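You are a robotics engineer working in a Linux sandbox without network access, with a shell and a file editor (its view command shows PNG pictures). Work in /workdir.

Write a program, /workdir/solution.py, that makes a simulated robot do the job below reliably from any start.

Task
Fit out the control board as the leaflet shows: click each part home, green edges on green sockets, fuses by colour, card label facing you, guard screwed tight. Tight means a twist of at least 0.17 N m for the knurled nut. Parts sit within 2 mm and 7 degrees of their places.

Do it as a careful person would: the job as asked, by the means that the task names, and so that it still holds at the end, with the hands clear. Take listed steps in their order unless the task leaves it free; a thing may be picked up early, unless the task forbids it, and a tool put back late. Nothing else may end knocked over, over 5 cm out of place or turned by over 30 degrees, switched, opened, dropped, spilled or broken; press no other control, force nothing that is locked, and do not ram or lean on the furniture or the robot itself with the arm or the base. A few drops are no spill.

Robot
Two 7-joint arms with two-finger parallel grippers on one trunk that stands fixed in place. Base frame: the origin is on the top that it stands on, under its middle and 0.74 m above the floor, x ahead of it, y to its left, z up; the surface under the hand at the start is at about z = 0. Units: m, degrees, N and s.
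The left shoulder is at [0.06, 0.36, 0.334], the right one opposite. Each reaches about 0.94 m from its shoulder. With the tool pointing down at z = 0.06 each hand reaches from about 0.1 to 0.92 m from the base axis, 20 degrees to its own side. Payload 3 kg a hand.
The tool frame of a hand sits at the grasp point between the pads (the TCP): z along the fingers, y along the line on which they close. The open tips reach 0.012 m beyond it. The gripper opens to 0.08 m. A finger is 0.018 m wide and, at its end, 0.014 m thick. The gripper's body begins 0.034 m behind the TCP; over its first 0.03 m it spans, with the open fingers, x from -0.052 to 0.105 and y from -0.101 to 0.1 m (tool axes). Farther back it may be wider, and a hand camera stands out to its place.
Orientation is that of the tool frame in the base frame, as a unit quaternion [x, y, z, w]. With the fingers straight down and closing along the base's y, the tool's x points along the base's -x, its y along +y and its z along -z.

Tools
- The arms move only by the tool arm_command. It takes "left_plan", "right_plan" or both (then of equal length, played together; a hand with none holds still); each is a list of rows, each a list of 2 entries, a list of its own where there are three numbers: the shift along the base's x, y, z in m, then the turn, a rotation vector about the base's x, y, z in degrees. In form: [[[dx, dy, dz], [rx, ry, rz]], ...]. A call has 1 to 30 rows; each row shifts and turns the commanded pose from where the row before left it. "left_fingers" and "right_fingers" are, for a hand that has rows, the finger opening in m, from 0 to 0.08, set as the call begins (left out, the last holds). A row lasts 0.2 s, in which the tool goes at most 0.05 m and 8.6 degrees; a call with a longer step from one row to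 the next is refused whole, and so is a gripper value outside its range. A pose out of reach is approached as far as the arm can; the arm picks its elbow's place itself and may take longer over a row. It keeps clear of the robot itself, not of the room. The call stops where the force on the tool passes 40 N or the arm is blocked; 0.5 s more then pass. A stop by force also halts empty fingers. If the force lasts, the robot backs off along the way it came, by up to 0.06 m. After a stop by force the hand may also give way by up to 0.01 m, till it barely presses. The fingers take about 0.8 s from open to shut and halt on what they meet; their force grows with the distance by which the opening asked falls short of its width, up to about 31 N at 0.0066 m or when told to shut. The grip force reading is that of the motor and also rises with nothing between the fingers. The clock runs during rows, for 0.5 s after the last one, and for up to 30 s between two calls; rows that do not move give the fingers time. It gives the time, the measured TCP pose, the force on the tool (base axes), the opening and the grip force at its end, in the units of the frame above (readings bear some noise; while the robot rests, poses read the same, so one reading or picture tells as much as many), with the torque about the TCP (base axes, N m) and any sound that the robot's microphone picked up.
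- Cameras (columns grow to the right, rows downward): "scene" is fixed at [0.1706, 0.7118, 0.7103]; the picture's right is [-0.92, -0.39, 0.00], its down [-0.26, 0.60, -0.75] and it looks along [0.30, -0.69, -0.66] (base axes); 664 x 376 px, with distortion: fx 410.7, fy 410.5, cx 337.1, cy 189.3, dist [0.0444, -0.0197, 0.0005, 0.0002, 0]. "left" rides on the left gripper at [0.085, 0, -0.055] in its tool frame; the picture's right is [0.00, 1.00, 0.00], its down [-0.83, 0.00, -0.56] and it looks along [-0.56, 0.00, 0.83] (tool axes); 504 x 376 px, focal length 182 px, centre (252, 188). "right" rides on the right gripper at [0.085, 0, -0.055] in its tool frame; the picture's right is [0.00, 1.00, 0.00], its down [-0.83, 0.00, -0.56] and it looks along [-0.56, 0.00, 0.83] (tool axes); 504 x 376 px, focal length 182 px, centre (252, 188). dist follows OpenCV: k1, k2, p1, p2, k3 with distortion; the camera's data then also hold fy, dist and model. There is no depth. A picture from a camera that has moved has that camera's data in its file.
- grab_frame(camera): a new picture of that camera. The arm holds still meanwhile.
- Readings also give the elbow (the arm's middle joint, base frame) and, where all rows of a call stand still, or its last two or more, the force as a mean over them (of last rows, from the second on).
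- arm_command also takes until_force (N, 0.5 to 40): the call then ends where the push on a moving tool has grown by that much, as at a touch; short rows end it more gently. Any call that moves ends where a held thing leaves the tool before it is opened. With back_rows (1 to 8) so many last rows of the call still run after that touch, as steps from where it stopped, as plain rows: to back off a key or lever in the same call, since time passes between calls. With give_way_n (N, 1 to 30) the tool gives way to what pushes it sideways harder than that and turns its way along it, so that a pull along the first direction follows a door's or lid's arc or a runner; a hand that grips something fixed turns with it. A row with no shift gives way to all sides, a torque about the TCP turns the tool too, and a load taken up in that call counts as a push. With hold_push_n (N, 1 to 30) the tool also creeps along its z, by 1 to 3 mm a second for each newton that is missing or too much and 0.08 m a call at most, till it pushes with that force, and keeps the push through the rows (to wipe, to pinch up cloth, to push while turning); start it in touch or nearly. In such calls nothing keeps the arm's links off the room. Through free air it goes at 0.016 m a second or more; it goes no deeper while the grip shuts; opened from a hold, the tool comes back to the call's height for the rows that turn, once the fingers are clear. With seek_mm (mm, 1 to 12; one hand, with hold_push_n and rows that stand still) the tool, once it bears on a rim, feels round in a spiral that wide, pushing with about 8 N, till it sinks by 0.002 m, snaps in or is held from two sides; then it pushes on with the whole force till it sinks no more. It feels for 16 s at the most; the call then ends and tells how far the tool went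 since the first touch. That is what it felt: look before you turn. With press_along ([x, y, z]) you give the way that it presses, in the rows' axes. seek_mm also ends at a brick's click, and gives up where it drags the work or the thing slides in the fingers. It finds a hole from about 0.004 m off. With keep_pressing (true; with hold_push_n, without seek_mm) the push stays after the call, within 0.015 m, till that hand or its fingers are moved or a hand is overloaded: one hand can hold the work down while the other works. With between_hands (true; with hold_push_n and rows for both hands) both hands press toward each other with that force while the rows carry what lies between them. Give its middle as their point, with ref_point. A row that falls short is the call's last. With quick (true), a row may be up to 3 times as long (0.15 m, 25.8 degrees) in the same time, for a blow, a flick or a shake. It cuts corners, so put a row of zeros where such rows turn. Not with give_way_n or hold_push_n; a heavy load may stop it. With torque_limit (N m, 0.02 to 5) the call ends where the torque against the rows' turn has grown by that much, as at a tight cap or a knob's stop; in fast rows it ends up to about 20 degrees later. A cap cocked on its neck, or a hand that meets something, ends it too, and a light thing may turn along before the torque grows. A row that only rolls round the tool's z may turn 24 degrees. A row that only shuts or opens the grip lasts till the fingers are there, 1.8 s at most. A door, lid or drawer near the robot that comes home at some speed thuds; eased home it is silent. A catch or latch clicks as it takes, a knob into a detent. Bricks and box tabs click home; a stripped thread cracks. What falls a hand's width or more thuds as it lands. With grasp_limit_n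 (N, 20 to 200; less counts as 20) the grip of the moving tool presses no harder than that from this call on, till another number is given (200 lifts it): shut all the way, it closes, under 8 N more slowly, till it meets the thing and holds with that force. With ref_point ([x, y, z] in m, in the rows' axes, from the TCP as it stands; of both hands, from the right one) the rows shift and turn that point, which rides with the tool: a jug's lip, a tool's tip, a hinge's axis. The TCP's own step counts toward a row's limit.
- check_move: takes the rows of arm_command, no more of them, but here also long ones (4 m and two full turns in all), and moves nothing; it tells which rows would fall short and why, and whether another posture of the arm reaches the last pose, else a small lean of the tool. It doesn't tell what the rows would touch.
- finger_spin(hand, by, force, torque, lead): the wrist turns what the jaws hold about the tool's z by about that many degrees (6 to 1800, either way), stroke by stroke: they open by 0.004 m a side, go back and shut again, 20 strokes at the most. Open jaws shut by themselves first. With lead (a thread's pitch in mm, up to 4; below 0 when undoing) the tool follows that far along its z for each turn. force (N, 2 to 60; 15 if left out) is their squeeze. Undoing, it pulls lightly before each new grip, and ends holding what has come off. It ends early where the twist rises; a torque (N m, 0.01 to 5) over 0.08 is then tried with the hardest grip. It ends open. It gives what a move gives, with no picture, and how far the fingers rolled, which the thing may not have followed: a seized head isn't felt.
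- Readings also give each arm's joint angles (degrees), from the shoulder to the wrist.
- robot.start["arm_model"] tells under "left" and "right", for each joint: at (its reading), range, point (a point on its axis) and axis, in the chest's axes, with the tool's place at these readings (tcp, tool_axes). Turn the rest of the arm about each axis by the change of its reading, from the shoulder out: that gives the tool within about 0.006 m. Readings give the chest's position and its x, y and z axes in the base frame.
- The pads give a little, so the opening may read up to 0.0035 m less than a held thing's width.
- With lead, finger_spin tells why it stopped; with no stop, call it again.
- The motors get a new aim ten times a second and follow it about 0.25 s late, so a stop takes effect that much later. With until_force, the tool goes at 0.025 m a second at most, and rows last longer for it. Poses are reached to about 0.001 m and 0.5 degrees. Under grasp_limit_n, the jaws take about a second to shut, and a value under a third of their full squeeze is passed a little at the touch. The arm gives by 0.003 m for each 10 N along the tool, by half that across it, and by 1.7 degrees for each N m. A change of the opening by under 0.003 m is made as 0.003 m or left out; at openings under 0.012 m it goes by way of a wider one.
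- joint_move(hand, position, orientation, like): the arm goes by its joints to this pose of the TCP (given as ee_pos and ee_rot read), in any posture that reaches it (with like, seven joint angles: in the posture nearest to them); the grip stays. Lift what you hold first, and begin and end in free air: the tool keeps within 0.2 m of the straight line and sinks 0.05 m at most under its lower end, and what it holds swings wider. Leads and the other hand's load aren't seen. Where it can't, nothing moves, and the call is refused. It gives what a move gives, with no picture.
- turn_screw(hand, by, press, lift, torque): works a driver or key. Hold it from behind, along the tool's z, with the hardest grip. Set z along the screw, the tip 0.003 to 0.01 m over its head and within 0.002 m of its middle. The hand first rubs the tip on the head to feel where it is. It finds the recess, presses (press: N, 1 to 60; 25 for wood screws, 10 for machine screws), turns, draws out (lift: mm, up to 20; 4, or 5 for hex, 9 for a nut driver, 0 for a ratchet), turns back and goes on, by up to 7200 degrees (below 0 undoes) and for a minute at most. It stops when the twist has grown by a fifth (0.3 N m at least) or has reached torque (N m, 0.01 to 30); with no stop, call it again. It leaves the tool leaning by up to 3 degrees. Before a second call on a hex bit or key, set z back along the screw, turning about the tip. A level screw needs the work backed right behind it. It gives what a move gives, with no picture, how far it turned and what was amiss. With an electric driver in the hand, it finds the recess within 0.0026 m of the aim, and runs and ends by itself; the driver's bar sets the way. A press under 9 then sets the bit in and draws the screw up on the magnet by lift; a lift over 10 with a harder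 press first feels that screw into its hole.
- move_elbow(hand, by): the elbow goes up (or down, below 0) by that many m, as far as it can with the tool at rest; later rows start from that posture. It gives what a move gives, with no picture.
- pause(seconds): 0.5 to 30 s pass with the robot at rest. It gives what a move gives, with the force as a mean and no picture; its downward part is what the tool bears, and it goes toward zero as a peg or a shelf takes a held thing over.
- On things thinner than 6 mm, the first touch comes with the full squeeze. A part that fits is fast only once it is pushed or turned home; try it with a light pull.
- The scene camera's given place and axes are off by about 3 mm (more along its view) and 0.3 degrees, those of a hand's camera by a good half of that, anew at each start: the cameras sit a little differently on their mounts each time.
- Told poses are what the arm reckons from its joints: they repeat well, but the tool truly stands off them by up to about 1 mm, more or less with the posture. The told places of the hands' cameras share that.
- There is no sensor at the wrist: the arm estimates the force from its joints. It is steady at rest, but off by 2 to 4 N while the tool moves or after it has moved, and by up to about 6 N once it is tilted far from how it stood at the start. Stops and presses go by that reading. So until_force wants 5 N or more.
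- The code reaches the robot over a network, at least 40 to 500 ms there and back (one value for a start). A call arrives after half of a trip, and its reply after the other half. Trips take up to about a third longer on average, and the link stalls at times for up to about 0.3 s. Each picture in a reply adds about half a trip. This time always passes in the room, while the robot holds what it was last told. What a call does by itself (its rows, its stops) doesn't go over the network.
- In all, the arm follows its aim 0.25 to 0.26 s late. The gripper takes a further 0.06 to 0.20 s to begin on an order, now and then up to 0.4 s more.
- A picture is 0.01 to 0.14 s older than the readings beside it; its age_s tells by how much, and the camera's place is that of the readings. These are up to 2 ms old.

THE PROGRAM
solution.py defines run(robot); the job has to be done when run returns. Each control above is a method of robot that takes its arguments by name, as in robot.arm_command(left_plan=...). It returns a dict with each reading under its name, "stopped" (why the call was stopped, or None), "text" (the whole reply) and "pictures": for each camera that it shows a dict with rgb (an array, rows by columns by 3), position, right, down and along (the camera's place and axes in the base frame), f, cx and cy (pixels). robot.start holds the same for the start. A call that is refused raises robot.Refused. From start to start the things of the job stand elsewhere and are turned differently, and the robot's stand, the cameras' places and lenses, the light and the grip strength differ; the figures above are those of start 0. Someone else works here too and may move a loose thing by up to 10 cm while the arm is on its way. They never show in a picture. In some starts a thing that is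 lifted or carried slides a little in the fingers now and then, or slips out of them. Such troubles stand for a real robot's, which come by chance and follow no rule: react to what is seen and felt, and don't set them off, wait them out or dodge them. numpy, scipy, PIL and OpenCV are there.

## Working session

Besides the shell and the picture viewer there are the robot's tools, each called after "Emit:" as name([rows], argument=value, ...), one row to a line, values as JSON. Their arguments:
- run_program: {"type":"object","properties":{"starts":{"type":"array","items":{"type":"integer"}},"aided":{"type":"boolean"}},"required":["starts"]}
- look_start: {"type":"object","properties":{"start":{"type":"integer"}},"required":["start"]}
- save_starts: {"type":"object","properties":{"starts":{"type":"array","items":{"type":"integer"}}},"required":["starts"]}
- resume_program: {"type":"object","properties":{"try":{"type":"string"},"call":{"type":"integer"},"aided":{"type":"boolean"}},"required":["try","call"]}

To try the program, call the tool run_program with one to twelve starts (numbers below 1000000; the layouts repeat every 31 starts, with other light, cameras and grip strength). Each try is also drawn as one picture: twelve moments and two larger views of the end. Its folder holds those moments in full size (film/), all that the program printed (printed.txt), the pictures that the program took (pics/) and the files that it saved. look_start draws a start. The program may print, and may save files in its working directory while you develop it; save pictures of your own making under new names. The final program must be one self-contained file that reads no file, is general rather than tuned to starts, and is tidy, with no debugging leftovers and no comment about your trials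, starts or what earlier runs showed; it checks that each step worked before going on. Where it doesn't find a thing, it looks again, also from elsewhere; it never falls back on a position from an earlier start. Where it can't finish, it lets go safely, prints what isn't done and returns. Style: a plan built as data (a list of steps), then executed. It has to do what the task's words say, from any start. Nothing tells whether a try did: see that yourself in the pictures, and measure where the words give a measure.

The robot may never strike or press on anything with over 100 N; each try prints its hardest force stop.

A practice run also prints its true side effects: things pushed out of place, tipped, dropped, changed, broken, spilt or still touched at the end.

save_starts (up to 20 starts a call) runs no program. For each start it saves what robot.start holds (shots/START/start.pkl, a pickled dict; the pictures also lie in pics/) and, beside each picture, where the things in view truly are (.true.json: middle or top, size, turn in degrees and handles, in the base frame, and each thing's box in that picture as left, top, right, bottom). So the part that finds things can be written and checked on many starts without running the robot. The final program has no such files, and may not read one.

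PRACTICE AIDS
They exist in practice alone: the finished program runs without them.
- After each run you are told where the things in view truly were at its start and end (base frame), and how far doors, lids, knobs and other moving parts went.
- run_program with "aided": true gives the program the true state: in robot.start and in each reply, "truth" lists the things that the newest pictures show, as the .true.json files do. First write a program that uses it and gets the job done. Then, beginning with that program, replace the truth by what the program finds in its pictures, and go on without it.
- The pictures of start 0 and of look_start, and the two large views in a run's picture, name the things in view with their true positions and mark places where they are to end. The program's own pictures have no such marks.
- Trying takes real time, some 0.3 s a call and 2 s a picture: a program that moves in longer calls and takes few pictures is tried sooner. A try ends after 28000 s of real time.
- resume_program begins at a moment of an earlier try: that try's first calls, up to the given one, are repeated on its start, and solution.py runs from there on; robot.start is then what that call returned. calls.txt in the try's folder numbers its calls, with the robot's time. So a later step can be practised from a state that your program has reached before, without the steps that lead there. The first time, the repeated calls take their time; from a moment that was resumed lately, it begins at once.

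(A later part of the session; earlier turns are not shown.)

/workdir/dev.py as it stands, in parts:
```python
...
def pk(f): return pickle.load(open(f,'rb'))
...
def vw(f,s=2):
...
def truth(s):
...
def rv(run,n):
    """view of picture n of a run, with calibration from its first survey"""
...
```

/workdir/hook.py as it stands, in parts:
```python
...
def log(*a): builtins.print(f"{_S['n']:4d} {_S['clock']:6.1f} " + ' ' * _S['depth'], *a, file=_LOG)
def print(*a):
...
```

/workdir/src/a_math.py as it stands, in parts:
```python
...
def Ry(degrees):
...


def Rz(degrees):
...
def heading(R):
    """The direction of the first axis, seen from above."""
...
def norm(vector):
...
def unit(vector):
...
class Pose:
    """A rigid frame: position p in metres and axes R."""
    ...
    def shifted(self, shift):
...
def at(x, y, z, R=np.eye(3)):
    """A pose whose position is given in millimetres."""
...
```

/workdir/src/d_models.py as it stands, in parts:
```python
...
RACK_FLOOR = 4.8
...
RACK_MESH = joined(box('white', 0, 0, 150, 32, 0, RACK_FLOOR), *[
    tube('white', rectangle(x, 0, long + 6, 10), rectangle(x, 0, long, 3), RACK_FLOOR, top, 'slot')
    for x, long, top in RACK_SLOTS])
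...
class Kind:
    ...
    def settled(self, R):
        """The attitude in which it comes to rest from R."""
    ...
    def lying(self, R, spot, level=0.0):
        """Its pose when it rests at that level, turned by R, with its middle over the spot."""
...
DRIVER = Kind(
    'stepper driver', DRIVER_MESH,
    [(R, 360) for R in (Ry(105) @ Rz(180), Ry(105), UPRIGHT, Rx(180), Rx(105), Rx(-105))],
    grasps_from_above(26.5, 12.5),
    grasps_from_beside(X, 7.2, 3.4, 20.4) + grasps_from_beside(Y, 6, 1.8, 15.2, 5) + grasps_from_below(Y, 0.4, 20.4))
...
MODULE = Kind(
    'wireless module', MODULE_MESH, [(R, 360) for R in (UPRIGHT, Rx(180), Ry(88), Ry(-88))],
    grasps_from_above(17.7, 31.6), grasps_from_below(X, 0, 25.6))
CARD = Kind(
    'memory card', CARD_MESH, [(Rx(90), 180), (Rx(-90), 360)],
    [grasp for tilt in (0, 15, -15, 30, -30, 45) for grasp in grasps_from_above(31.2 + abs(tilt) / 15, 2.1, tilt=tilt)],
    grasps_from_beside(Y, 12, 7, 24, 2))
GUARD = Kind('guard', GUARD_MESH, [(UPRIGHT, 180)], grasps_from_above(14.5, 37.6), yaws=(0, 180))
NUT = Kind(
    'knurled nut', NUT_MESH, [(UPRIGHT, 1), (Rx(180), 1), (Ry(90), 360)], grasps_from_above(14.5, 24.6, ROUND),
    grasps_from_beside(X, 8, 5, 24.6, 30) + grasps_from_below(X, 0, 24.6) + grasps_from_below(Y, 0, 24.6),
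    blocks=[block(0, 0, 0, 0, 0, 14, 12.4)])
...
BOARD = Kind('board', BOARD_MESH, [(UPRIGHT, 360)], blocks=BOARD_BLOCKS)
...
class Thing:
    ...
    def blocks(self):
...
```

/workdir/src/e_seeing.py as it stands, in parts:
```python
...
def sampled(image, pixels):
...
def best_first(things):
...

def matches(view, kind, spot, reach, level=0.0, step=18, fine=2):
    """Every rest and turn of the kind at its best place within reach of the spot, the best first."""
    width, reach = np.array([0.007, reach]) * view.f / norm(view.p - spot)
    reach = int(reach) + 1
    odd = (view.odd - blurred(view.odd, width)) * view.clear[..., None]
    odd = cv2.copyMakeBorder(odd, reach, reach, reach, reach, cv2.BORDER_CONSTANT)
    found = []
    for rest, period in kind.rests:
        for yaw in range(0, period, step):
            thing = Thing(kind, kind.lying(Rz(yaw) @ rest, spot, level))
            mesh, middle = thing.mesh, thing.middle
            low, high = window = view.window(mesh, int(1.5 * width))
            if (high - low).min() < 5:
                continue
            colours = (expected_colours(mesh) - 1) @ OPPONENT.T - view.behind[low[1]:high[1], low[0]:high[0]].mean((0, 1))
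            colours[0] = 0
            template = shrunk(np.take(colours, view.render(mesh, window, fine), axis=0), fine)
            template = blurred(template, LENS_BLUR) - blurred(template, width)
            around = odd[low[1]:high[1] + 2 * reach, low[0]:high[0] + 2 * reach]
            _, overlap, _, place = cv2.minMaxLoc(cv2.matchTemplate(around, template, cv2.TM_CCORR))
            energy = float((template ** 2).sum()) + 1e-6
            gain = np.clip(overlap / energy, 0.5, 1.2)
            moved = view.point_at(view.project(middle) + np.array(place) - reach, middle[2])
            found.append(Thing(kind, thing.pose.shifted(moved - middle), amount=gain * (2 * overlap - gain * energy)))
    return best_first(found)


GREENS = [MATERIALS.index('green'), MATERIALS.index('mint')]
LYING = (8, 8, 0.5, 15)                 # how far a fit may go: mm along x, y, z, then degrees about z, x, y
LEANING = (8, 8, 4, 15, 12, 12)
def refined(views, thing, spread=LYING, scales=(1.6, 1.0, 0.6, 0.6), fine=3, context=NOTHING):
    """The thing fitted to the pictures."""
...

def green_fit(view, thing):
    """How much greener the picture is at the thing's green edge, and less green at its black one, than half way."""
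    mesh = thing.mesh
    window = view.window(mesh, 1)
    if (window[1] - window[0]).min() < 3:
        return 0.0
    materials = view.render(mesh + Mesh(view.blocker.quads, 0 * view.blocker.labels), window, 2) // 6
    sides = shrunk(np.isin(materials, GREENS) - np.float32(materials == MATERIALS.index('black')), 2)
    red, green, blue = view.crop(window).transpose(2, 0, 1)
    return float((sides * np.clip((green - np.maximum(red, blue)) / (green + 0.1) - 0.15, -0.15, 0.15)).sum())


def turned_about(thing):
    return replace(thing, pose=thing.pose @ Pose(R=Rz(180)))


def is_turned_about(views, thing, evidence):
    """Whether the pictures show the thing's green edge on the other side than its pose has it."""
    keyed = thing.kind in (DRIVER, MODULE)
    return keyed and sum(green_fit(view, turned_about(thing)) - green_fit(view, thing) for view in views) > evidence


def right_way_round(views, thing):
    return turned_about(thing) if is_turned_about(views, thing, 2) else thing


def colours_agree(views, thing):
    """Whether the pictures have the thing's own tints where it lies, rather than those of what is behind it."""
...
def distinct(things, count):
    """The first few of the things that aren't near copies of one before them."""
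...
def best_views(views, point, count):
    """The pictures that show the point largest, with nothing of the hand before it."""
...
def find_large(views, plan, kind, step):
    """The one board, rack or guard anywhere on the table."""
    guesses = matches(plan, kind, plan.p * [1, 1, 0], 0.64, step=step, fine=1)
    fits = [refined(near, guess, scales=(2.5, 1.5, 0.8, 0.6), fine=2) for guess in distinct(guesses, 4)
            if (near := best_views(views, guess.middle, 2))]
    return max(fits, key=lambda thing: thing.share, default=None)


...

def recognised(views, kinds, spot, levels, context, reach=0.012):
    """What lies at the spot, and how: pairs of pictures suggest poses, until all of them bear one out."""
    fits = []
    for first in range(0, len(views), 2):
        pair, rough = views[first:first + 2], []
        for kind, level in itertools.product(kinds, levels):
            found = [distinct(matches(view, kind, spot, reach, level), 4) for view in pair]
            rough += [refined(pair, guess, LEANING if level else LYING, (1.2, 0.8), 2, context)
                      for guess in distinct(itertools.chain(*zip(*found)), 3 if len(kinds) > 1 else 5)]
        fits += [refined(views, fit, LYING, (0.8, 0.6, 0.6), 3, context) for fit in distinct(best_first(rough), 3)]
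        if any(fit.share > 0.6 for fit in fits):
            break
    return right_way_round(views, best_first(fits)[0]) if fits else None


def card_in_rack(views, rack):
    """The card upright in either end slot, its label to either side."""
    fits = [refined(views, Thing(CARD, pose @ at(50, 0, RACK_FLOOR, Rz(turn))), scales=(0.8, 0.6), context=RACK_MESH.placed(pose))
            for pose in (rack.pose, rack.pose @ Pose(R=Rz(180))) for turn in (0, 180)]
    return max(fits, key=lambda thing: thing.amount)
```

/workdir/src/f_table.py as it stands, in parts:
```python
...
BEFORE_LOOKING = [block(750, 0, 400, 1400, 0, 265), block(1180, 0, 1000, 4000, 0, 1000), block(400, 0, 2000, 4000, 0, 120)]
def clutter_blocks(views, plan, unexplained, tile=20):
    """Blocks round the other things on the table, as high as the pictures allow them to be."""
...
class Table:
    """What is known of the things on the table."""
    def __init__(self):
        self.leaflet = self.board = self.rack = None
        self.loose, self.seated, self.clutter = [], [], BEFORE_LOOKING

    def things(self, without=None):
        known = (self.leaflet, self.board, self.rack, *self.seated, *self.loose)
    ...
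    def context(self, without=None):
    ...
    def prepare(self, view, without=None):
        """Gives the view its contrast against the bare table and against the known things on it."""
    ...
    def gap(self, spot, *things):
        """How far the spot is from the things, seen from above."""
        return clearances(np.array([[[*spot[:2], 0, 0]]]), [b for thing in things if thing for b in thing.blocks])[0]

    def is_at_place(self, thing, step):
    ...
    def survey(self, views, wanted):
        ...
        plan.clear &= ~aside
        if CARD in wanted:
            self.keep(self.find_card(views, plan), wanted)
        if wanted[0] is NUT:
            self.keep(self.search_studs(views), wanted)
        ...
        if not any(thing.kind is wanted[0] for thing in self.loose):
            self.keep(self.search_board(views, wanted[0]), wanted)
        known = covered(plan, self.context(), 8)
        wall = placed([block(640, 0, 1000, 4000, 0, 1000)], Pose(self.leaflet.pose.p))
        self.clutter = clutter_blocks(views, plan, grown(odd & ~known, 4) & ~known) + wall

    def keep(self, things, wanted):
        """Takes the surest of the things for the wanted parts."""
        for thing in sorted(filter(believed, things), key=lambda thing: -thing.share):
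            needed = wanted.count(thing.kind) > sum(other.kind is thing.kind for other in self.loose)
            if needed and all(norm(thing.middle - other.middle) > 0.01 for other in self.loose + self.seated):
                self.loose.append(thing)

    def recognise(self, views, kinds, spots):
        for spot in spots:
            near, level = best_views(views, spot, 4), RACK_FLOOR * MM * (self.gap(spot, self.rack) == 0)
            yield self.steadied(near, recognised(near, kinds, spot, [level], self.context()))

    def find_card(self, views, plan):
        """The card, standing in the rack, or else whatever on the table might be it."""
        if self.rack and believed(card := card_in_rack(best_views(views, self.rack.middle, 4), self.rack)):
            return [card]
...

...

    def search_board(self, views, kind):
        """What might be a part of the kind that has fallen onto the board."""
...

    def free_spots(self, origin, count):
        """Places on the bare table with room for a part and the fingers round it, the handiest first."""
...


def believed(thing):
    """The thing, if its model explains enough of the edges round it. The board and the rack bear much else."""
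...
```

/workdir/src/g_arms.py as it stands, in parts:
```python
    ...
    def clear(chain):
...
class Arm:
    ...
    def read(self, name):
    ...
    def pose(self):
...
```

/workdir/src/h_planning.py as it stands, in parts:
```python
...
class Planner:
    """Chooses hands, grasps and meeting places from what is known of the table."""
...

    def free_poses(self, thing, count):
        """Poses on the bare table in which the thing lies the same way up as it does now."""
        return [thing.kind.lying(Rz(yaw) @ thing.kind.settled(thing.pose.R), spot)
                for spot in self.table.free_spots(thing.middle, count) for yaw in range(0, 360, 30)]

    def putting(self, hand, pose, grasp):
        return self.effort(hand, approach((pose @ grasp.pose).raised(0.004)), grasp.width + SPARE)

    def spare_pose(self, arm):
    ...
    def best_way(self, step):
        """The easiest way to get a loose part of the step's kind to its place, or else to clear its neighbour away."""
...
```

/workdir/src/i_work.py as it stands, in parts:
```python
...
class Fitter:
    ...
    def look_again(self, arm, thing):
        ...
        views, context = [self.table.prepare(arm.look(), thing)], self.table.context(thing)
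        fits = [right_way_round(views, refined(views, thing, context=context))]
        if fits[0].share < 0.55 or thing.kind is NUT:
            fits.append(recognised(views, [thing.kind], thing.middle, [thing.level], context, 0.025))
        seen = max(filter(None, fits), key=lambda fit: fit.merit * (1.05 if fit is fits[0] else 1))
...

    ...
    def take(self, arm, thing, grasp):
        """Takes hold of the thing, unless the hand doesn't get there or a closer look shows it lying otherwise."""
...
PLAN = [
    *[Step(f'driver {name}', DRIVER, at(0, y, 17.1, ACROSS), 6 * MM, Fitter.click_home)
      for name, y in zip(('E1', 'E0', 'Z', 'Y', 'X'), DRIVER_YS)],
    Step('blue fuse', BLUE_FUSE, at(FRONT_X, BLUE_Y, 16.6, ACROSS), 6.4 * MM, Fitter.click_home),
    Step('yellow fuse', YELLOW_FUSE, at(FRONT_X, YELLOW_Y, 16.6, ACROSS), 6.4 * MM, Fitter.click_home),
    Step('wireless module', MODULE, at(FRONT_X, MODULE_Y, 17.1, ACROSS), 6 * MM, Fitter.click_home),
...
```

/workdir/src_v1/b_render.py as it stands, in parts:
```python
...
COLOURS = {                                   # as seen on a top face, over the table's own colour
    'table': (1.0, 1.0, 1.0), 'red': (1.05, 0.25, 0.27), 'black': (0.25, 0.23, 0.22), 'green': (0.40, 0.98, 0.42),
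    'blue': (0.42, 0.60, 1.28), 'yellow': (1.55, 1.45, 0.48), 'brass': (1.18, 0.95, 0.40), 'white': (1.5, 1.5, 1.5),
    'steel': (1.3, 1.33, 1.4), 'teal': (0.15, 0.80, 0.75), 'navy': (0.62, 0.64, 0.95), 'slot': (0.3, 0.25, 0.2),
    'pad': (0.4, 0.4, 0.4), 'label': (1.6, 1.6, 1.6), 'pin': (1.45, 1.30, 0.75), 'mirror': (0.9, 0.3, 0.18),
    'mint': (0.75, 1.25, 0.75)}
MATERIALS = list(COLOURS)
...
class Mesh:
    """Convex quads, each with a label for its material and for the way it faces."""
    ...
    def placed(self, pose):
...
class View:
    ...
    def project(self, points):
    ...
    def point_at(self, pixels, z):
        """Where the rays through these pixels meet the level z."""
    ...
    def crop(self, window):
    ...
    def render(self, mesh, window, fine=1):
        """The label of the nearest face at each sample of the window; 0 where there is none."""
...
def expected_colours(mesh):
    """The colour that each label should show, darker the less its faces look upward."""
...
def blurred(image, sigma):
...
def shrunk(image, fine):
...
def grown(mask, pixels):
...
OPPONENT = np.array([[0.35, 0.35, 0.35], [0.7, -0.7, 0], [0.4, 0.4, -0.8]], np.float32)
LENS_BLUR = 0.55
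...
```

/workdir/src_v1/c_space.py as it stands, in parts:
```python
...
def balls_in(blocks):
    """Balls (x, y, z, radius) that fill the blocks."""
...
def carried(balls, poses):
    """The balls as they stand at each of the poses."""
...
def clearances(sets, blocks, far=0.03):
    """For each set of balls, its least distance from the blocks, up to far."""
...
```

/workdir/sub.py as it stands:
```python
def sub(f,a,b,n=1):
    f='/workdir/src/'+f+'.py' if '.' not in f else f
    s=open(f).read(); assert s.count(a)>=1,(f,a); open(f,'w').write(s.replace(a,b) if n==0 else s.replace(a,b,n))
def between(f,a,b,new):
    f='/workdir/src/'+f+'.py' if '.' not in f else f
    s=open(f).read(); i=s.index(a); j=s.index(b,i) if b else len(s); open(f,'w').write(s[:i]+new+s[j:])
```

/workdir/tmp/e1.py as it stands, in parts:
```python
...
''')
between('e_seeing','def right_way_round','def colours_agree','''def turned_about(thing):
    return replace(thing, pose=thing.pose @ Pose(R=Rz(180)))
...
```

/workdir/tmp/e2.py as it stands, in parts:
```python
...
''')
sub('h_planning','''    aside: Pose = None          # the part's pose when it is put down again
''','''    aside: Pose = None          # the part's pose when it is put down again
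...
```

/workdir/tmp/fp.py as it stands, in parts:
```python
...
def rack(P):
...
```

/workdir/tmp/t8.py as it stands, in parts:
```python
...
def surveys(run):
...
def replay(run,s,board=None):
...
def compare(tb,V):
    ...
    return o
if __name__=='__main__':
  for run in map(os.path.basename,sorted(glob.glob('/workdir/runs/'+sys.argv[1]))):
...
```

View /workdir/tmp/m.png

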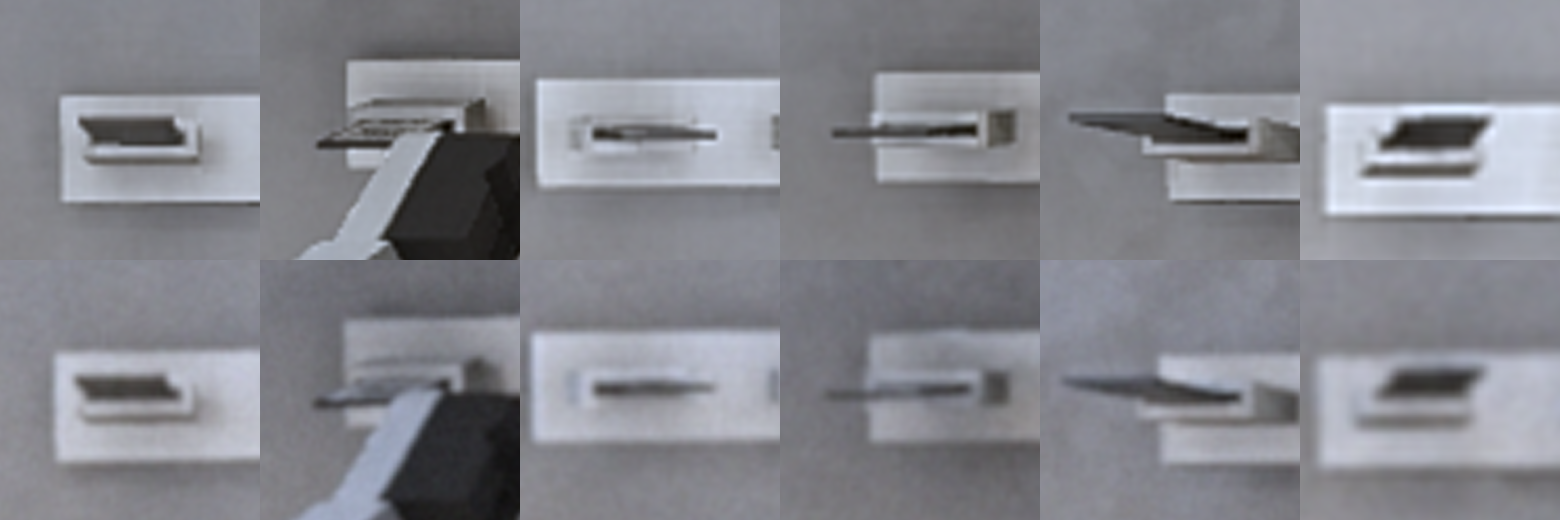

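```bash
cd /workdir && cat > tmp/e3.py <<'E'
from sub import *
between('e_seeing','def green_fit','def turned_about','''def mark_fit(view, thing):
    """How well the picture bears out the thing's marks: a green and a black edge, or a light label."""
    mesh = thing.mesh
    window = view.window(mesh, 1)
    if (window[1] - window[0]).min() < 3:
        return 0.0
    materials = view.render(mesh + Mesh(view.blocker.quads, 0 * view.blocker.labels), window, 2) // 6
    red, green, blue = view.crop(window).transpose(2, 0, 1)
    if thing.kind is CARD:
        wanted, seen = np.float32(materials == MATERIALS.index('label')), green - 0.7
    else:
        wanted = np.isin(materials, GREENS) - np.float32(materials == MATERIALS.index('black'))
        seen = (green - np.maximum(red, blue)) / (green + 0.1) - 0.15
    return float((shrunk(wanted, 2) * seen.clip(-0.15, 0.15)).sum())


''')
between('e_seeing','def is_turned_about','def right_way_round','''def is_turned_about(views, thing, evidence):
    """Whether the pictures show the thing's marks on the other side than its pose has them."""
    keyed = thing.kind in (DRIVER, MODULE, CARD)
    return keyed and sum(mark_fit(view, turned_about(thing)) - mark_fit(view, thing) for view in views) > evidence


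''')
E
./py tmp/e3.py; cat > tmp/b8.py <<'E'
exec(open('/workdir/tmp/t8.py').read().split("if __name__")[0])
def test(V,T):
    c=[t for t in T if t['name']=='memory card'][0]
    if c.get('tilt',0)>10 or c['centre'][2]>0.025: return ''
    th=Thing(CARD,Pose(np.array(c['centre'])-Z*0.016,Rz(c['yaw'])))
    th=refined(sorted(V,key=lambda v:norm(v.p-th.middle))[:4],th,scales=(0.8,0.6))
    d=[mark_fit(v,th)-mark_fit(v,turned_about(th)) for v in V]
    return f'{sum(d):.0f}({min(d):.0f})'
o=[]
for s in range(31):
    V=[vw(f'/workdir/sv/{s}/x_s{k}{c}.pkl',s) for k in range(4) for c in 'lr']; o.append(f'{s}:'+test(V,truth(s)))
print(' '.join(o)); o=[]
for run in map(os.path.basename,sorted(glob.glob('runs/02[5-9]*'))):
    if not os.path.exists(f'runs/{run}/log.txt'): continue
    for s in surveys(run)[:2]:
        V=[rv(run,n) for n in s['pics']]; o.append(run[9:]+':'+test(V,[t for v in V for t in v.truth]))
print(' '.join(o))
E
./py tmp/b8.py
```

```text
0:11(-3) 1:49(-1) 2:8(-0) 3:13(-1) 4:87(0) 5:34(0) 6:61(-1) 7:24(0) 8:18(0) 9:26(-1) 10:17(0) 11:44(0) 12:12(-5) 13:61(-0) 14:26(-1) 15:26(-1) 16:49(-3) 17:57(0) 18:84(0) 19:52(-0) 20:25(-1) 21:66(-0) 22:14(-1) 23:26(-2) 24:37(0) 25:65(0) 26:63(0) 27:10(-3) 28:1(-5) 29:7(-1) 30:59(0)
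31:21(0) 31:82(0) 33:8(-1) 35:93(0) 35:125(0) 36:58(0) 36:173(0) 40:35(0) 42:36(0) 45:11(-3) 45:37(-3) 47:31(0) 47:35(0) 60:13(-1) 60:44(-1) 61:49(-1) 61:139(-2) 64:6(-0) 64:31(-0) 67:55(0) 67:165(-0) 71:13(0) 71: 78:28(-1) 78:69(-1) 102:35(0) 102:84(-0) 109:31(-2) 109:73(-2) 95:14(0) 95:41(-0) 98:42(-0) 98:114(-1)
```

```bash
cd /workdir && cat > tmp/e4.py <<'E'
from sub import *
between('e_seeing','def matches(','GREENS =','''def at_rest(kind, spot, level=0.0, step=18):
    """The kind in each of its rests and turns, lying at that level over the spot."""
    return [Thing(kind, kind.lying(Rz(yaw) @ rest, spot, level)) for rest, period in kind.rests for yaw in range(0, period, step)]


def tumbled(kind, spot):
    """The kind in every attitude in which it may come to lie on other things, with its middle at the spot."""
    if kind is GUARD:
        turns = [Rz(yaw) @ Ry(pitch) for yaw in range(0, 180, 6) for pitch in range(-21, 22, 7)]
    else:
        turns = [Rz(yaw) @ Ry(tilt) @ Rz(roll - 90) for yaw in range(0, 360, 24) for tilt in range(0, 181, 30)
                 for roll in range(0, 360 if tilt % 180 and kind is not NUT else 1, 30 if 30 < tilt < 150 else 45)]
    return [Thing(kind, Pose(spot - R @ kind.middle, R)) for R in turns]


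def matches(view, guesses, reach, fine=2):
    """Each of the guesses, which share a spot, at its best place within reach of that; the best first."""
    width, reach = np.array([0.007, reach]) * view.f / norm(view.p - guesses[0].middle)
    reach = int(reach) + 1
    odd = (view.odd - blurred(view.odd, width)) * view.clear[..., None]
    odd = cv2.copyMakeBorder(odd, reach, reach, reach, reach, cv2.BORDER_CONSTANT)
    found = []
    for thing in guesses:
        mesh, middle = thing.mesh, thing.middle
        low, high = window = view.window(mesh, int(1.5 * width))
        if (high - low).min() < 5:
            continue
        colours = (expected_colours(mesh) - 1) @ OPPONENT.T - view.behind[low[1]:high[1], low[0]:high[0]].mean((0, 1))
        colours[0] = 0
        template = shrunk(np.take(colours, view.render(mesh, window, fine), axis=0), fine)
        template = blurred(template, LENS_BLUR) - blurred(template, width)
        around = odd[low[1]:high[1] + 2 * reach, low[0]:high[0] + 2 * reach]
        _, overlap, _, place = cv2.minMaxLoc(cv2.matchTemplate(around, template, cv2.TM_CCORR))
        energy = float((template ** 2).sum()) + 1e-6
        gain = np.clip(overlap / energy, 0.5, 1.2)
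        moved = view.point_at(view.project(middle) + np.array(place) - reach, middle[2])
        found.append(Thing(thing.kind, thing.pose.shifted(moved - middle), amount=gain * (2 * overlap - gain * energy)))
    return best_first(found)


''')
sub('e_seeing',"guesses = matches(plan, kind, plan.p * [1, 1, 0], 0.64, step=step, fine=1)","guesses = matches(plan, at_rest(kind, plan.p, step=step), 0.64, fine=1)")
between('e_seeing','def recognised(','def card_in_rack','''def recognised(views, kinds, spot, level, context, reach=0.012):
    """What lies at the spot, and how: pairs of pictures suggest poses, until all of them bear one out."""
    fits = []
    for first in range(0, len(views), 2):
        pair, rough = views[first:first + 2], []
        for kind in kinds:
            found = [distinct(matches(view, at_rest(kind, spot, level), reach), 4) for view in pair]
            rough += [refined(pair, guess, LEANING if level else LYING, (1.2, 0.8), 2, context)
                      for guess in distinct(itertools.chain(*zip(*found)), 3 if len(kinds) > 1 else 5)]
        fits += [refined(views, fit, LYING, (0.8, 0.6, 0.6), 3, context) for fit in distinct(best_first(rough), 3)]
        if any(fit.share > 0.6 for fit in fits):
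            break
    return right_way_round(views, best_first(fits)[0]) if fits else None


def tinted(colours, kind):
    """Where the colours have one of the kind's own tints; for the card, where they are black."""
    strength = np.hypot(colours[..., 1], colours[..., 2])
    if kind is CARD:
        return (colours[..., 0] < -0.5) & (strength < 0.08)
    tints = [(OPPONENT @ COLOURS[MATERIALS[material]])[1:] for material in np.unique(kind.mesh.labels // 6)]
    return np.any([colours[..., 1:] @ unit(tint) > np.maximum(0.1, 0.87 * strength) for tint in tints if norm(tint) > 0.2], 0)


def stray_spots(views, kind, count):
    """The points where most pictures have the kind's tints and the known things don't account for them."""
    points = np.stack(np.meshgrid(np.arange(0.04, 0.6, 0.004), np.arange(-0.52, 0.52, 0.004), np.arange(0.004, 0.08, 0.004)), -1)
    points = points.reshape(-1, points.shape[2], 3).astype(np.float32)
    points, size = points.reshape(260, -1, 3), np.ptp(kind.corners, axis=0).max()
    votes = seeing = 0
    for view in views:
        new = tinted(view.seen, kind) & view.clear & ~grown(tinted(view.behind, kind), 2)
        pixels = view.project(points)
        votes += np.sqrt(sampled(blurred(np.float32(new), 0.2 * size * view.f / view.p[2]), pixels))
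        seeing += sampled(np.float32(view.clear), pixels)
    votes, points, spots = (votes / (seeing + 1.5)).ravel(), points.reshape(-1, 3), []
    while len(spots) < count and votes.max() > 0.15:
        spots.append(points[votes.argmax()])
        votes[np.linalg.norm((points - spots[-1]) * [1, 1, 0.3], axis=1) < 0.8 * size] = 0
    return spots


def found_tumbled(views, kind, spot, context):
    """The kind fitted to the pictures near the spot, however it lies there."""
    reach = np.ptp(kind.corners, axis=0).max() / 3
    found = [distinct(matches(view, tumbled(kind, spot), reach), 5) for view in views[:3]]
    rough = [refined(views[:3], guess, LEANING, (2.0, 1.4, 1.0, 0.8), 2, context) for guess in distinct(itertools.chain(*zip(*found)), 10)]
    fits = [refined(views, fit, LEANING, (1.2, 0.8, 0.6, 0.6), 3, context) for fit in distinct(best_first(rough), 3)]
    return right_way_round(views, best_first(fits)[0]) if fits else None


''')
between('e_seeing','def card_in_rack',None,'''def card_in_rack(views, rack):
    """The card upright in either end slot."""
    near, ends = best_views(views, rack.middle, 4), [rack.pose @ at(x, 0, RACK_FLOOR).p for x in (-50, 50)]
    facing = rack.pose.R @ Rz(180 * (rack.pose.R[0, 1] < 0))
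    fits = [refined(near, Thing(CARD, Pose(end, facing)), scales=(0.8, 0.6), context=RACK_MESH.placed(rack.pose @ Pose(R=Rz(turn))))
            for end, turn in zip(ends, (180, 0))]
    return right_way_round(views, best_first(fits)[0])
''')
sub('e_seeing','''def right_way_round(views, thing):
    return turned_about(thing) if is_turned_about(views, thing, 2) else thing''','''def right_way_round(views, thing, evidence=2):
    return turned_about(thing) if is_turned_about(views, thing, evidence) else thing''')
sub('f_table',"card_in_rack(best_views(views, self.rack.middle, 4), self.rack)","card_in_rack(views, self.rack)")
sub('f_table',"spot, [level], self.context()","spot, level, self.context()")
sub('i_work',"thing.middle, [thing.level], context","thing.middle, thing.level, context")
sub('i_work',"right_way_round(views, refined(views, thing, context=context))","right_way_round(views, refined(views, thing, context=context), 8)")
between('f_table','    def search_board(','    def free_spots','''    def search_strays(self, views, kind):
        """What might be a part of the kind that has fallen onto or against other things."""
        for spot in stray_spots([self.prepare(view) for view in views], kind, 3):
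            near = best_views(views, spot, 5)
            found = found_tumbled(near, kind, spot, self.context())
            if found and colours_agree(near, found):
                yield found

''')
sub('f_table','self.search_board(views','self.search_strays(views')
E
./py tmp/e4.py; cat > tmp/b9.py <<'E'
exec(open('/workdir/tmp/t8.py').read().split("if __name__")[0])
import os
def scene(run,n):
    """table (without the stray search) and views of the survey that begins at call n"""
    S=surveys(run); f=f'/workdir/tmp/board{run}.pkl'
    if not os.path.exists(f): b=replay(run,S[0])[0].board; pickle.dump((b.pose.p,b.pose.R),open(f,'wb'))
    s=min(S,key=lambda s:abs(s['n']-n)); keep=Table.search_strays; Table.search_strays=lambda *a:[]
    tb,V=replay(run,s,Thing(BOARD,Pose(*pk(f)))); Table.search_strays=keep
    return tb,V,PLAN[s['step']]
def desc(t): return f'{(t.middle*1e3).round(0)} h{heading(t.pose.R):.0f} tilt{np.degrees(np.arccos(t.pose.R[2,2].clip(-1,1))):.0f} s{t.share:.2f}'
if __name__=='__main__':
  for a in sys.argv[1:]:
    run,n=a.split(':'); tb,V,step=scene(run,int(n)); kind=step.kind
    tb.loose=[t for t in tb.loose if t.kind is not kind or tb.gap(t.middle,tb.board)>0.04]
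    T={tuple(t['centre']):t for v in V for t in v.truth if t['name'].split()[-1]==kind.name.split()[-1] and not any(norm(x.middle-t['centre'])<0.004 for x in tb.seated+tb.loose) and abs(t['centre'][1])<0.5}
    print(a,kind.name,'TRUTH',[(c,t['yaw'],t.get('tilt')) for c,t in T.items()]); t0=time.time()
    for spot in stray_spots([tb.prepare(v) for v in V],kind,3):
        near=best_views(V,spot,5); f=found_tumbled(near,kind,spot,tb.context()); print('   spot',(spot*1e3).round(0),f and desc(f),f and colours_agree(near,f),'t%.0f'%(time.time()-t0),flush=True)
        if f and believed(f):
            tb.loose.append(f); w=Planner(tb).best_way(step); tb.loose.remove(f); print('     way',w and (round(w.cost),w.hand,w.thing is f,bool(w.meeting),bool(w.aside)))
E
(./py tmp/b9.py 029_start98:850 029_start102:878 > tmp/o1.txt 2>&1 & ./py tmp/b9.py 029_start95:1113 029_start109:1100 > tmp/o2.txt 2>&1; wait); cat tmp/o1.txt tmp/o2.txt
```

```text
029_start98:850 guard TRUTH [((0.343, -0.003, 0.068), -90.0, 0)]
   spot [324. 516.  76.] [334. 559.  78.] h95 tilt20 s0.08 False t12
   spot [340.   8.  76.] [343.  -3.  69.] h90 tilt2 s0.63 True t49
     way (113, 'left', True, False, False)
   spot [ 100. -288.    4.] None None t49
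029_start102:878 wireless module TRUTH [((0.282, 0.082, 0.029), -90.0, 35)]
   spot [ 480. -520.    4.] [ 475. -527.   -2.] h155 tilt59 s0.62 False t12
     way None
   spot [ 400. -516.   44.] [ 409. -510.   44.] h76 tilt148 s0.51 False t24
     way None
   spot [ 328. -508.   52.] [ 326. -505.   55.] h91 tilt152 s0.47 False t37
     way None
029_start95:1113 guard TRUTH [((0.415, 0.025, 0.028), 28.0, 14)]
   spot [532.  56.   4.] None None t2
   spot [380.  20.  44.] [415.  25.  30.] h27 tilt15 s0.69 True t32
     way None
   spot [320. 516.  76.] [334. 558.  79.] h95 tilt20 s0.07 False t42
029_start109:1100 knurled nut TRUTH [((0.359, 0.065, 0.013), 42.0, 90)]
   spot [356.  64.  12.] [359.  65.  13.] h45 tilt94 s0.40 True t8
     way None
   spot [252. 468.  20.] [250. 481.  17.] h-24 tilt1 s0.41 True t20
     way None
   spot [260. 488.   8.] [250. 482.  16.] h104 tilt3 s0.37 True t29
     way None
```

```bash
cd /workdir && cat > tmp/e5.py <<'E'
from sub import *
sub('e_seeing',"Rz(roll - 90) for yaw","Rz(roll) for yaw")
between('e_seeing','def stray_spots','def found_tumbled','''def stray_spots(views, kind, places, count):
    """The points over the places where most pictures have the kind's tints and the known things don't account for them."""
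    points, size = places[:, None] + np.arange(0.004, 0.08, 0.004)[:, None] * Z, np.ptp(kind.corners, axis=0).max()
    votes = seeing = 0
    for view in views:
        new = tinted(view.seen, kind) & view.clear & ~grown(tinted(view.behind, kind), 2)
        pixels = view.project(points)
        votes += np.sqrt(sampled(blurred(np.float32(new), 0.2 * size * view.f / view.p[2]), pixels))
        seeing += sampled(np.float32(view.clear), pixels)
    votes, points, spots = (votes / (seeing + 1.5)).ravel(), points.reshape(-1, 3), []
    while len(spots) < count and votes.max() > 0.15:
        spots.append(points[votes.argmax()])
        votes[np.linalg.norm((points - spots[-1]) * [1, 1, 0.3], axis=1) < 0.8 * size] = 0
    return spots


''')
sub('f_table','''        for spot in stray_spots([self.prepare(view) for view in views], kind, 3):
''','''        places = np.array(list(itertools.product(np.arange(0.04, 0.6, 0.004), np.arange(-0.5, 0.5, 0.004), [0.0])))
        supports = [b for thing in self.things(self.leaflet) for b in thing.blocks]
        places = places[clearances(np.c_[places, 0 * places[:, 0]][:, None], supports, 0.05) < 0.04]
        for spot in stray_spots([self.prepare(view) for view in views], kind, places, 3):
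''')
sub('f_table','''        self.loose, self.seated, self.clutter = [], [], BEFORE_LOOKING
''','''        self.loose, self.seated, self.clutter = [], [], BEFORE_LOOKING
        self.foreign = {}           # for each kind, the clutter that was there while no part of the kind was missing
''')
between('f_table','        self.clutter = clutter_blocks','    def recognise','''        clutter = clutter_blocks(views, plan, grown(odd & ~known, 4) & ~known)
        self.foreign.update({kind: clutter for kind in wanted if not self.missing(kind, wanted)})
        self.clutter = clutter + wall

    def missing(self, kind, wanted):
        return wanted.count(kind) - sum(thing.kind is kind for thing in self.loose)

    def keep(self, things, wanted):
        """Takes the surest of the things for the wanted parts."""
        for thing in sorted(filter(believed, things), key=lambda thing: -thing.share):
            foreign = thing.share < 0.6 and gap_to(thing.middle, self.foreign.get(thing.kind, [])) <= 0
            known = any(norm(thing.middle - other.middle) < 0.01 for other in self.loose + self.seated)
            if self.missing(thing.kind, wanted) and not (foreign or known):
                self.loose.append(thing)

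''')
sub('f_table','''        return clearances(np.array([[[*spot[:2], 0, 0]]]), [b for thing in things if thing for b in thing.blocks])[0]
''','''        return gap_to(spot * [1, 1, 0], [b for thing in things if thing for b in thing.blocks])
''')
s=open('src/c_space.py').read()+'''

def gap_to(point, blocks):
    return clearances(np.array([[[*point, 0]]]), blocks)[0]
'''
open('src/c_space.py','w').write(s)
between('h_planning','    def free_poses','    def putting','''    def free_poses(self, thing, count):
        """Poses on the bare table in which the thing lies the same way up as it does now, with room round it."""
        poses = [thing.kind.lying(Rz(yaw) @ thing.kind.settled(thing.pose.R), spot)
                 for spot in self.table.free_spots(thing.middle, count) for yaw in range(0, 360, 30)]
        gaps = clearances(carried(balls_in(thing.kind.blocks), poses), self.table.blocks(thing))
        return [pose for pose, gap in zip(poses, gaps) if gap >= min(gaps.max(), 0.012)]

''')
E
./py tmp/e5.py; cat > tmp/b10.py <<'E'
exec(open('/workdir/tmp/b9.py').read().split("if __name__")[0])
for a in sys.argv[1:]:
    run,n=a.split(':'); S=surveys(run); f=f'/workdir/tmp/board{run}.pkl'
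    if not os.path.exists(f): b=replay(run,S[0])[0].board; pickle.dump((b.pose.p,b.pose.R),open(f,'wb'))
    s=min(S,key=lambda s:abs(s['n']-int(n))); t0=time.time(); tb,V=replay(run,s,Thing(BOARD,Pose(*pk(f)))); step=PLAN[s['step']]
    w=Planner(tb).best_way(step)
    print(a,step.name,compare(tb,V),[desc(t) for t in tb.loose if t.kind is step.kind],w and (round(w.cost),w.hand,desc(w.thing),bool(w.meeting),bool(w.aside)),'t%.0f'%(time.time()-t0),flush=True)
E
grep -E "PRINT" runs/025_*/log.txt | grep -E "no .* is found" | awk '{print $1,$2}' | cut -c6-40 | tr '\n' ' '
(./py tmp/b10.py 029_start98:850 029_start102:878 > tmp/o1.txt 2>&1 & ./py tmp/b10.py 029_start95:1113 029_start109:1100 029_start102:110 > tmp/o2.txt 2>&1; wait); cat tmp/o1.txt tmp/o2.txt
```

```text
025_start35/log.txt: 378 025_start35/log.txt: 430 025_start35/log.txt: 482 025_start35/log.txt: 534 025_start35/log.txt: 586 025_start45/log.txt: 568 025_start45/log.txt: 623 025_start45/log.txt: 675 025_start45/log.txt: 727 025_start45/log.txt: 779 025_start45/log.txt: 831 025_start47/log.txt: 263 025_start47/log.txt: 315 025_start47/log.txt: 367 025_start47/log.txt: 419 025_start47/log.txt: 471 025_start60/log.txt: 709 025_start60/log.txt: 749 025_start60/log.txt: 787 025_start60/log.txt: 827 025_start60/log.txt: 867 025_start61/log.txt: 398 025_start61/log.txt: 516 025_start61/log.txt: 570 025_start61/log.txt: 625 025_start61/log.txt: 682 025_start61/log.txt: 739 025_start61/log.txt: 796 Traceback (most recent call last):
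  File "/workdir/tmp/b10.py", line 1, in <module>
    exec(open('/workdir/tmp/b9.py').read().split("if __name__")[0])
    ~~~~^^^^^^^^^^^^^^^^^^^^^^^^^^^^^^^^^^^^^^^^^^^^^^^^^^^^^^^^^^^
  File "<string>", line 1
    exec(open('/workdir/tmp/t8.py').read().split("
                                                 ^
SyntaxError: unterminated string literal (detected at line 1)
Traceback (most recent call last):
  File "/workdir/tmp/b10.py", line 1, in <module>
    exec(open('/workdir/tmp/b9.py').read().split("if __name__")[0])
    ~~~~^^^^^^^^^^^^^^^^^^^^^^^^^^^^^^^^^^^^^^^^^^^^^^^^^^^^^^^^^^^
  File "<string>", line 1
    exec(open('/workdir/tmp/t8.py').read().split("
                                                 ^
SyntaxError: unterminated string literal (detected at line 1)
```

```bash
cd /workdir; ls; wc -l src/*; ls tmp | head -80; cat build.sh; cat tmp/b10.py; cat tmp/t8.py
```

```text
__pycache__
base.py
build.sh
cal.py
chaos.py
cond.py
dev.py
hook.py
lg.sh
meas.py
mont.py
pics
py
rb.py
runs
sh.sh
shots
slips.py
solution.py
src
src_v1
start0
sub.py
sv
tmp
weird.py
   96 src/a_math.py
  253 src/b_render.py
   51 src/c_space.py
  219 src/d_models.py
  330 src/e_seeing.py
  156 src/f_table.py
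  330 src/g_arms.py
  234 src/h_planning.py
  375 src/i_work.py
 2044 total
PB.pkl
PB2.pkl
a.py
a1.py
a2.py
a3.py
a4.py
a5.py
a6.py
a7.py
b.py
b1.py
b10.py
b2.py
b3.py
b4.py
b5.py
b6.py
b7.py
b8.py
b9.py
board029_start102.pkl
board029_start109.pkl
board029_start95.pkl
board029_start98.pkl
c.py
c1.py
col.py
corr_r2.npy
d.py
e.py
e0.pkl
e1.pkl
e1.py
e2.py
e3.py
e4.py
e5.py
e6.py
f.py
f1.py
f2.py
fb.py
fp.py
fr.py
joint.py
kin0.py
lay.py
leaf0.pkl
leaf1.pkl
leaf10.pkl
leaf11.pkl
leaf12.pkl
leaf13.pkl
leaf14.pkl
leaf15.pkl
leaf16.pkl
leaf17.pkl
leaf18.pkl
leaf19.pkl
leaf2.pkl
leaf20.pkl
leaf21.pkl
leaf22.pkl
leaf23.pkl
leaf24.pkl
leaf25.pkl
leaf26.pkl
leaf27.pkl
leaf28.pkl
leaf29.pkl
leaf3.pkl
leaf30.pkl
leaf4.pkl
leaf5.pkl
leaf6.pkl
leaf7.pkl
leaf8.pkl
leaf9.pkl
log.txt
#!/bin/sh
# build.sh [extra files]: src + extras -> solution.py
cd /workdir; cat src/[a-z]_*.py "$@" > solution.py; (cd tmp && python -c "import runpy; runpy.run_path('../solution.py')['run']") && wc -l solution.py; python -m pyflakes solution.py 2>/dev/null | head
exec(open('/workdir/tmp/b9.py').read().split("if __name__")[0])
for a in sys.argv[1:]:
    run,n=a.split(':'); S=surveys(run); f=f'/workdir/tmp/board{run}.pkl'
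    if not os.path.exists(f): b=replay(run,S[0])[0].board; pickle.dump((b.pose.p,b.pose.R),open(f,'wb'))
    s=min(S,key=lambda s:abs(s['n']-int(n))); t0=time.time(); tb,V=replay(run,s,Thing(BOARD,Pose(*pk(f)))); step=PLAN[s['step']]
    w=Planner(tb).best_way(step)
    print(a,step.name,compare(tb,V),[desc(t) for t in tb.loose if t.kind is step.kind],w and (round(w.cost),w.hand,desc(w.thing),bool(w.meeting),bool(w.aside)),'t%.0f'%(time.time()-t0),flush=True)
# replay surveys: python tmp/t8.py RUNGLOB [first-call ...]
exec(open('/workdir/dev.py').read())
import re,os
def surveys(run):
    L=open(f'/workdir/runs/{run}/log.txt').read().split('\n'); out=[]; cur=None; step=0
    for l in L:
        m=re.search(r'carry_out (.*) \.$',l)
        if m: step=[s.name for s in PLAN].index(m.group(1))
        if re.search(r' survey \.',l): cur=dict(n=int(l.split()[0]),pics=[],step=step); out.append(cur)
        elif cur is not None and '. pic' in l: cur['pics'].append(int(l.split()[0]))
        elif ' found ' in l or 'PRINT' in l or 'fetch' in l: cur=None
    return [s for s in out if len(s['pics'])>3]
def replay(run,s,board=None):
    V=[rv(run,n) for n in s['pics']]; tb=Table(); tb.board=board
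    if board: tb.seated=[Thing(st.kind,board.pose@st.seat) for st in PLAN[:s['step']]]
    tb.survey(V,[st.kind for st in PLAN[s['step']:]]); return tb,V
def compare(tb,V):
    T={tuple(t['centre']):t for v in V for t in v.truth if t['name'] in('stepper driver','fuse','wireless module','memory card','driver guard','knurled nut')}
    o=[]
    for c,t in T.items():
        if any(norm(x.middle-c)<0.012 for x in tb.seated): continue
        m=[x for x in tb.loose if norm(x.middle-c)<0.006 and x.kind.name.split()[-1]==t['name'].split()[-1]]
        if not m: o.append(f"MISS {t['name']} {c} tilt {t.get('tilt')}")
        elif abs(np.degrees(np.arccos(m[0].pose.R[2,2].clip(-1,1)))-t.get('tilt',0))>12 and abs(np.degrees(np.arccos(-m[0].pose.R[2,2].clip(-1,1)))-t.get('tilt',0))>12: o.append(f"TILT {t['name']} {c} tilt {t.get('tilt')} got {m[0].pose.R[2].round(2)} s{m[0].share:.2f}")
    for x in tb.loose:
        if not any(norm(x.middle-c)<0.006 for c in T): o.append(f'FALSE {x.kind.name} {x.middle.round(3)} s{x.share:.2f}')
    return o
if __name__=='__main__':
  for run in map(os.path.basename,sorted(glob.glob('/workdir/runs/'+sys.argv[1]))):
    board=None; last=None
    for s in surveys(run):
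        key=(s['step'],len(s['pics']))
        if board and (key==last and len(s['pics'])>8 or len(sys.argv)>2 and str(s['n']) not in sys.argv[2:]): continue
        last=key; t=time.time(); tb,V=replay(run,s,board); board=tb.board
        print(run[-2:],s['n'],'step',s['step'],len(V),compare(tb,V),'t%.0f'%(time.time()-t),flush=True)
```

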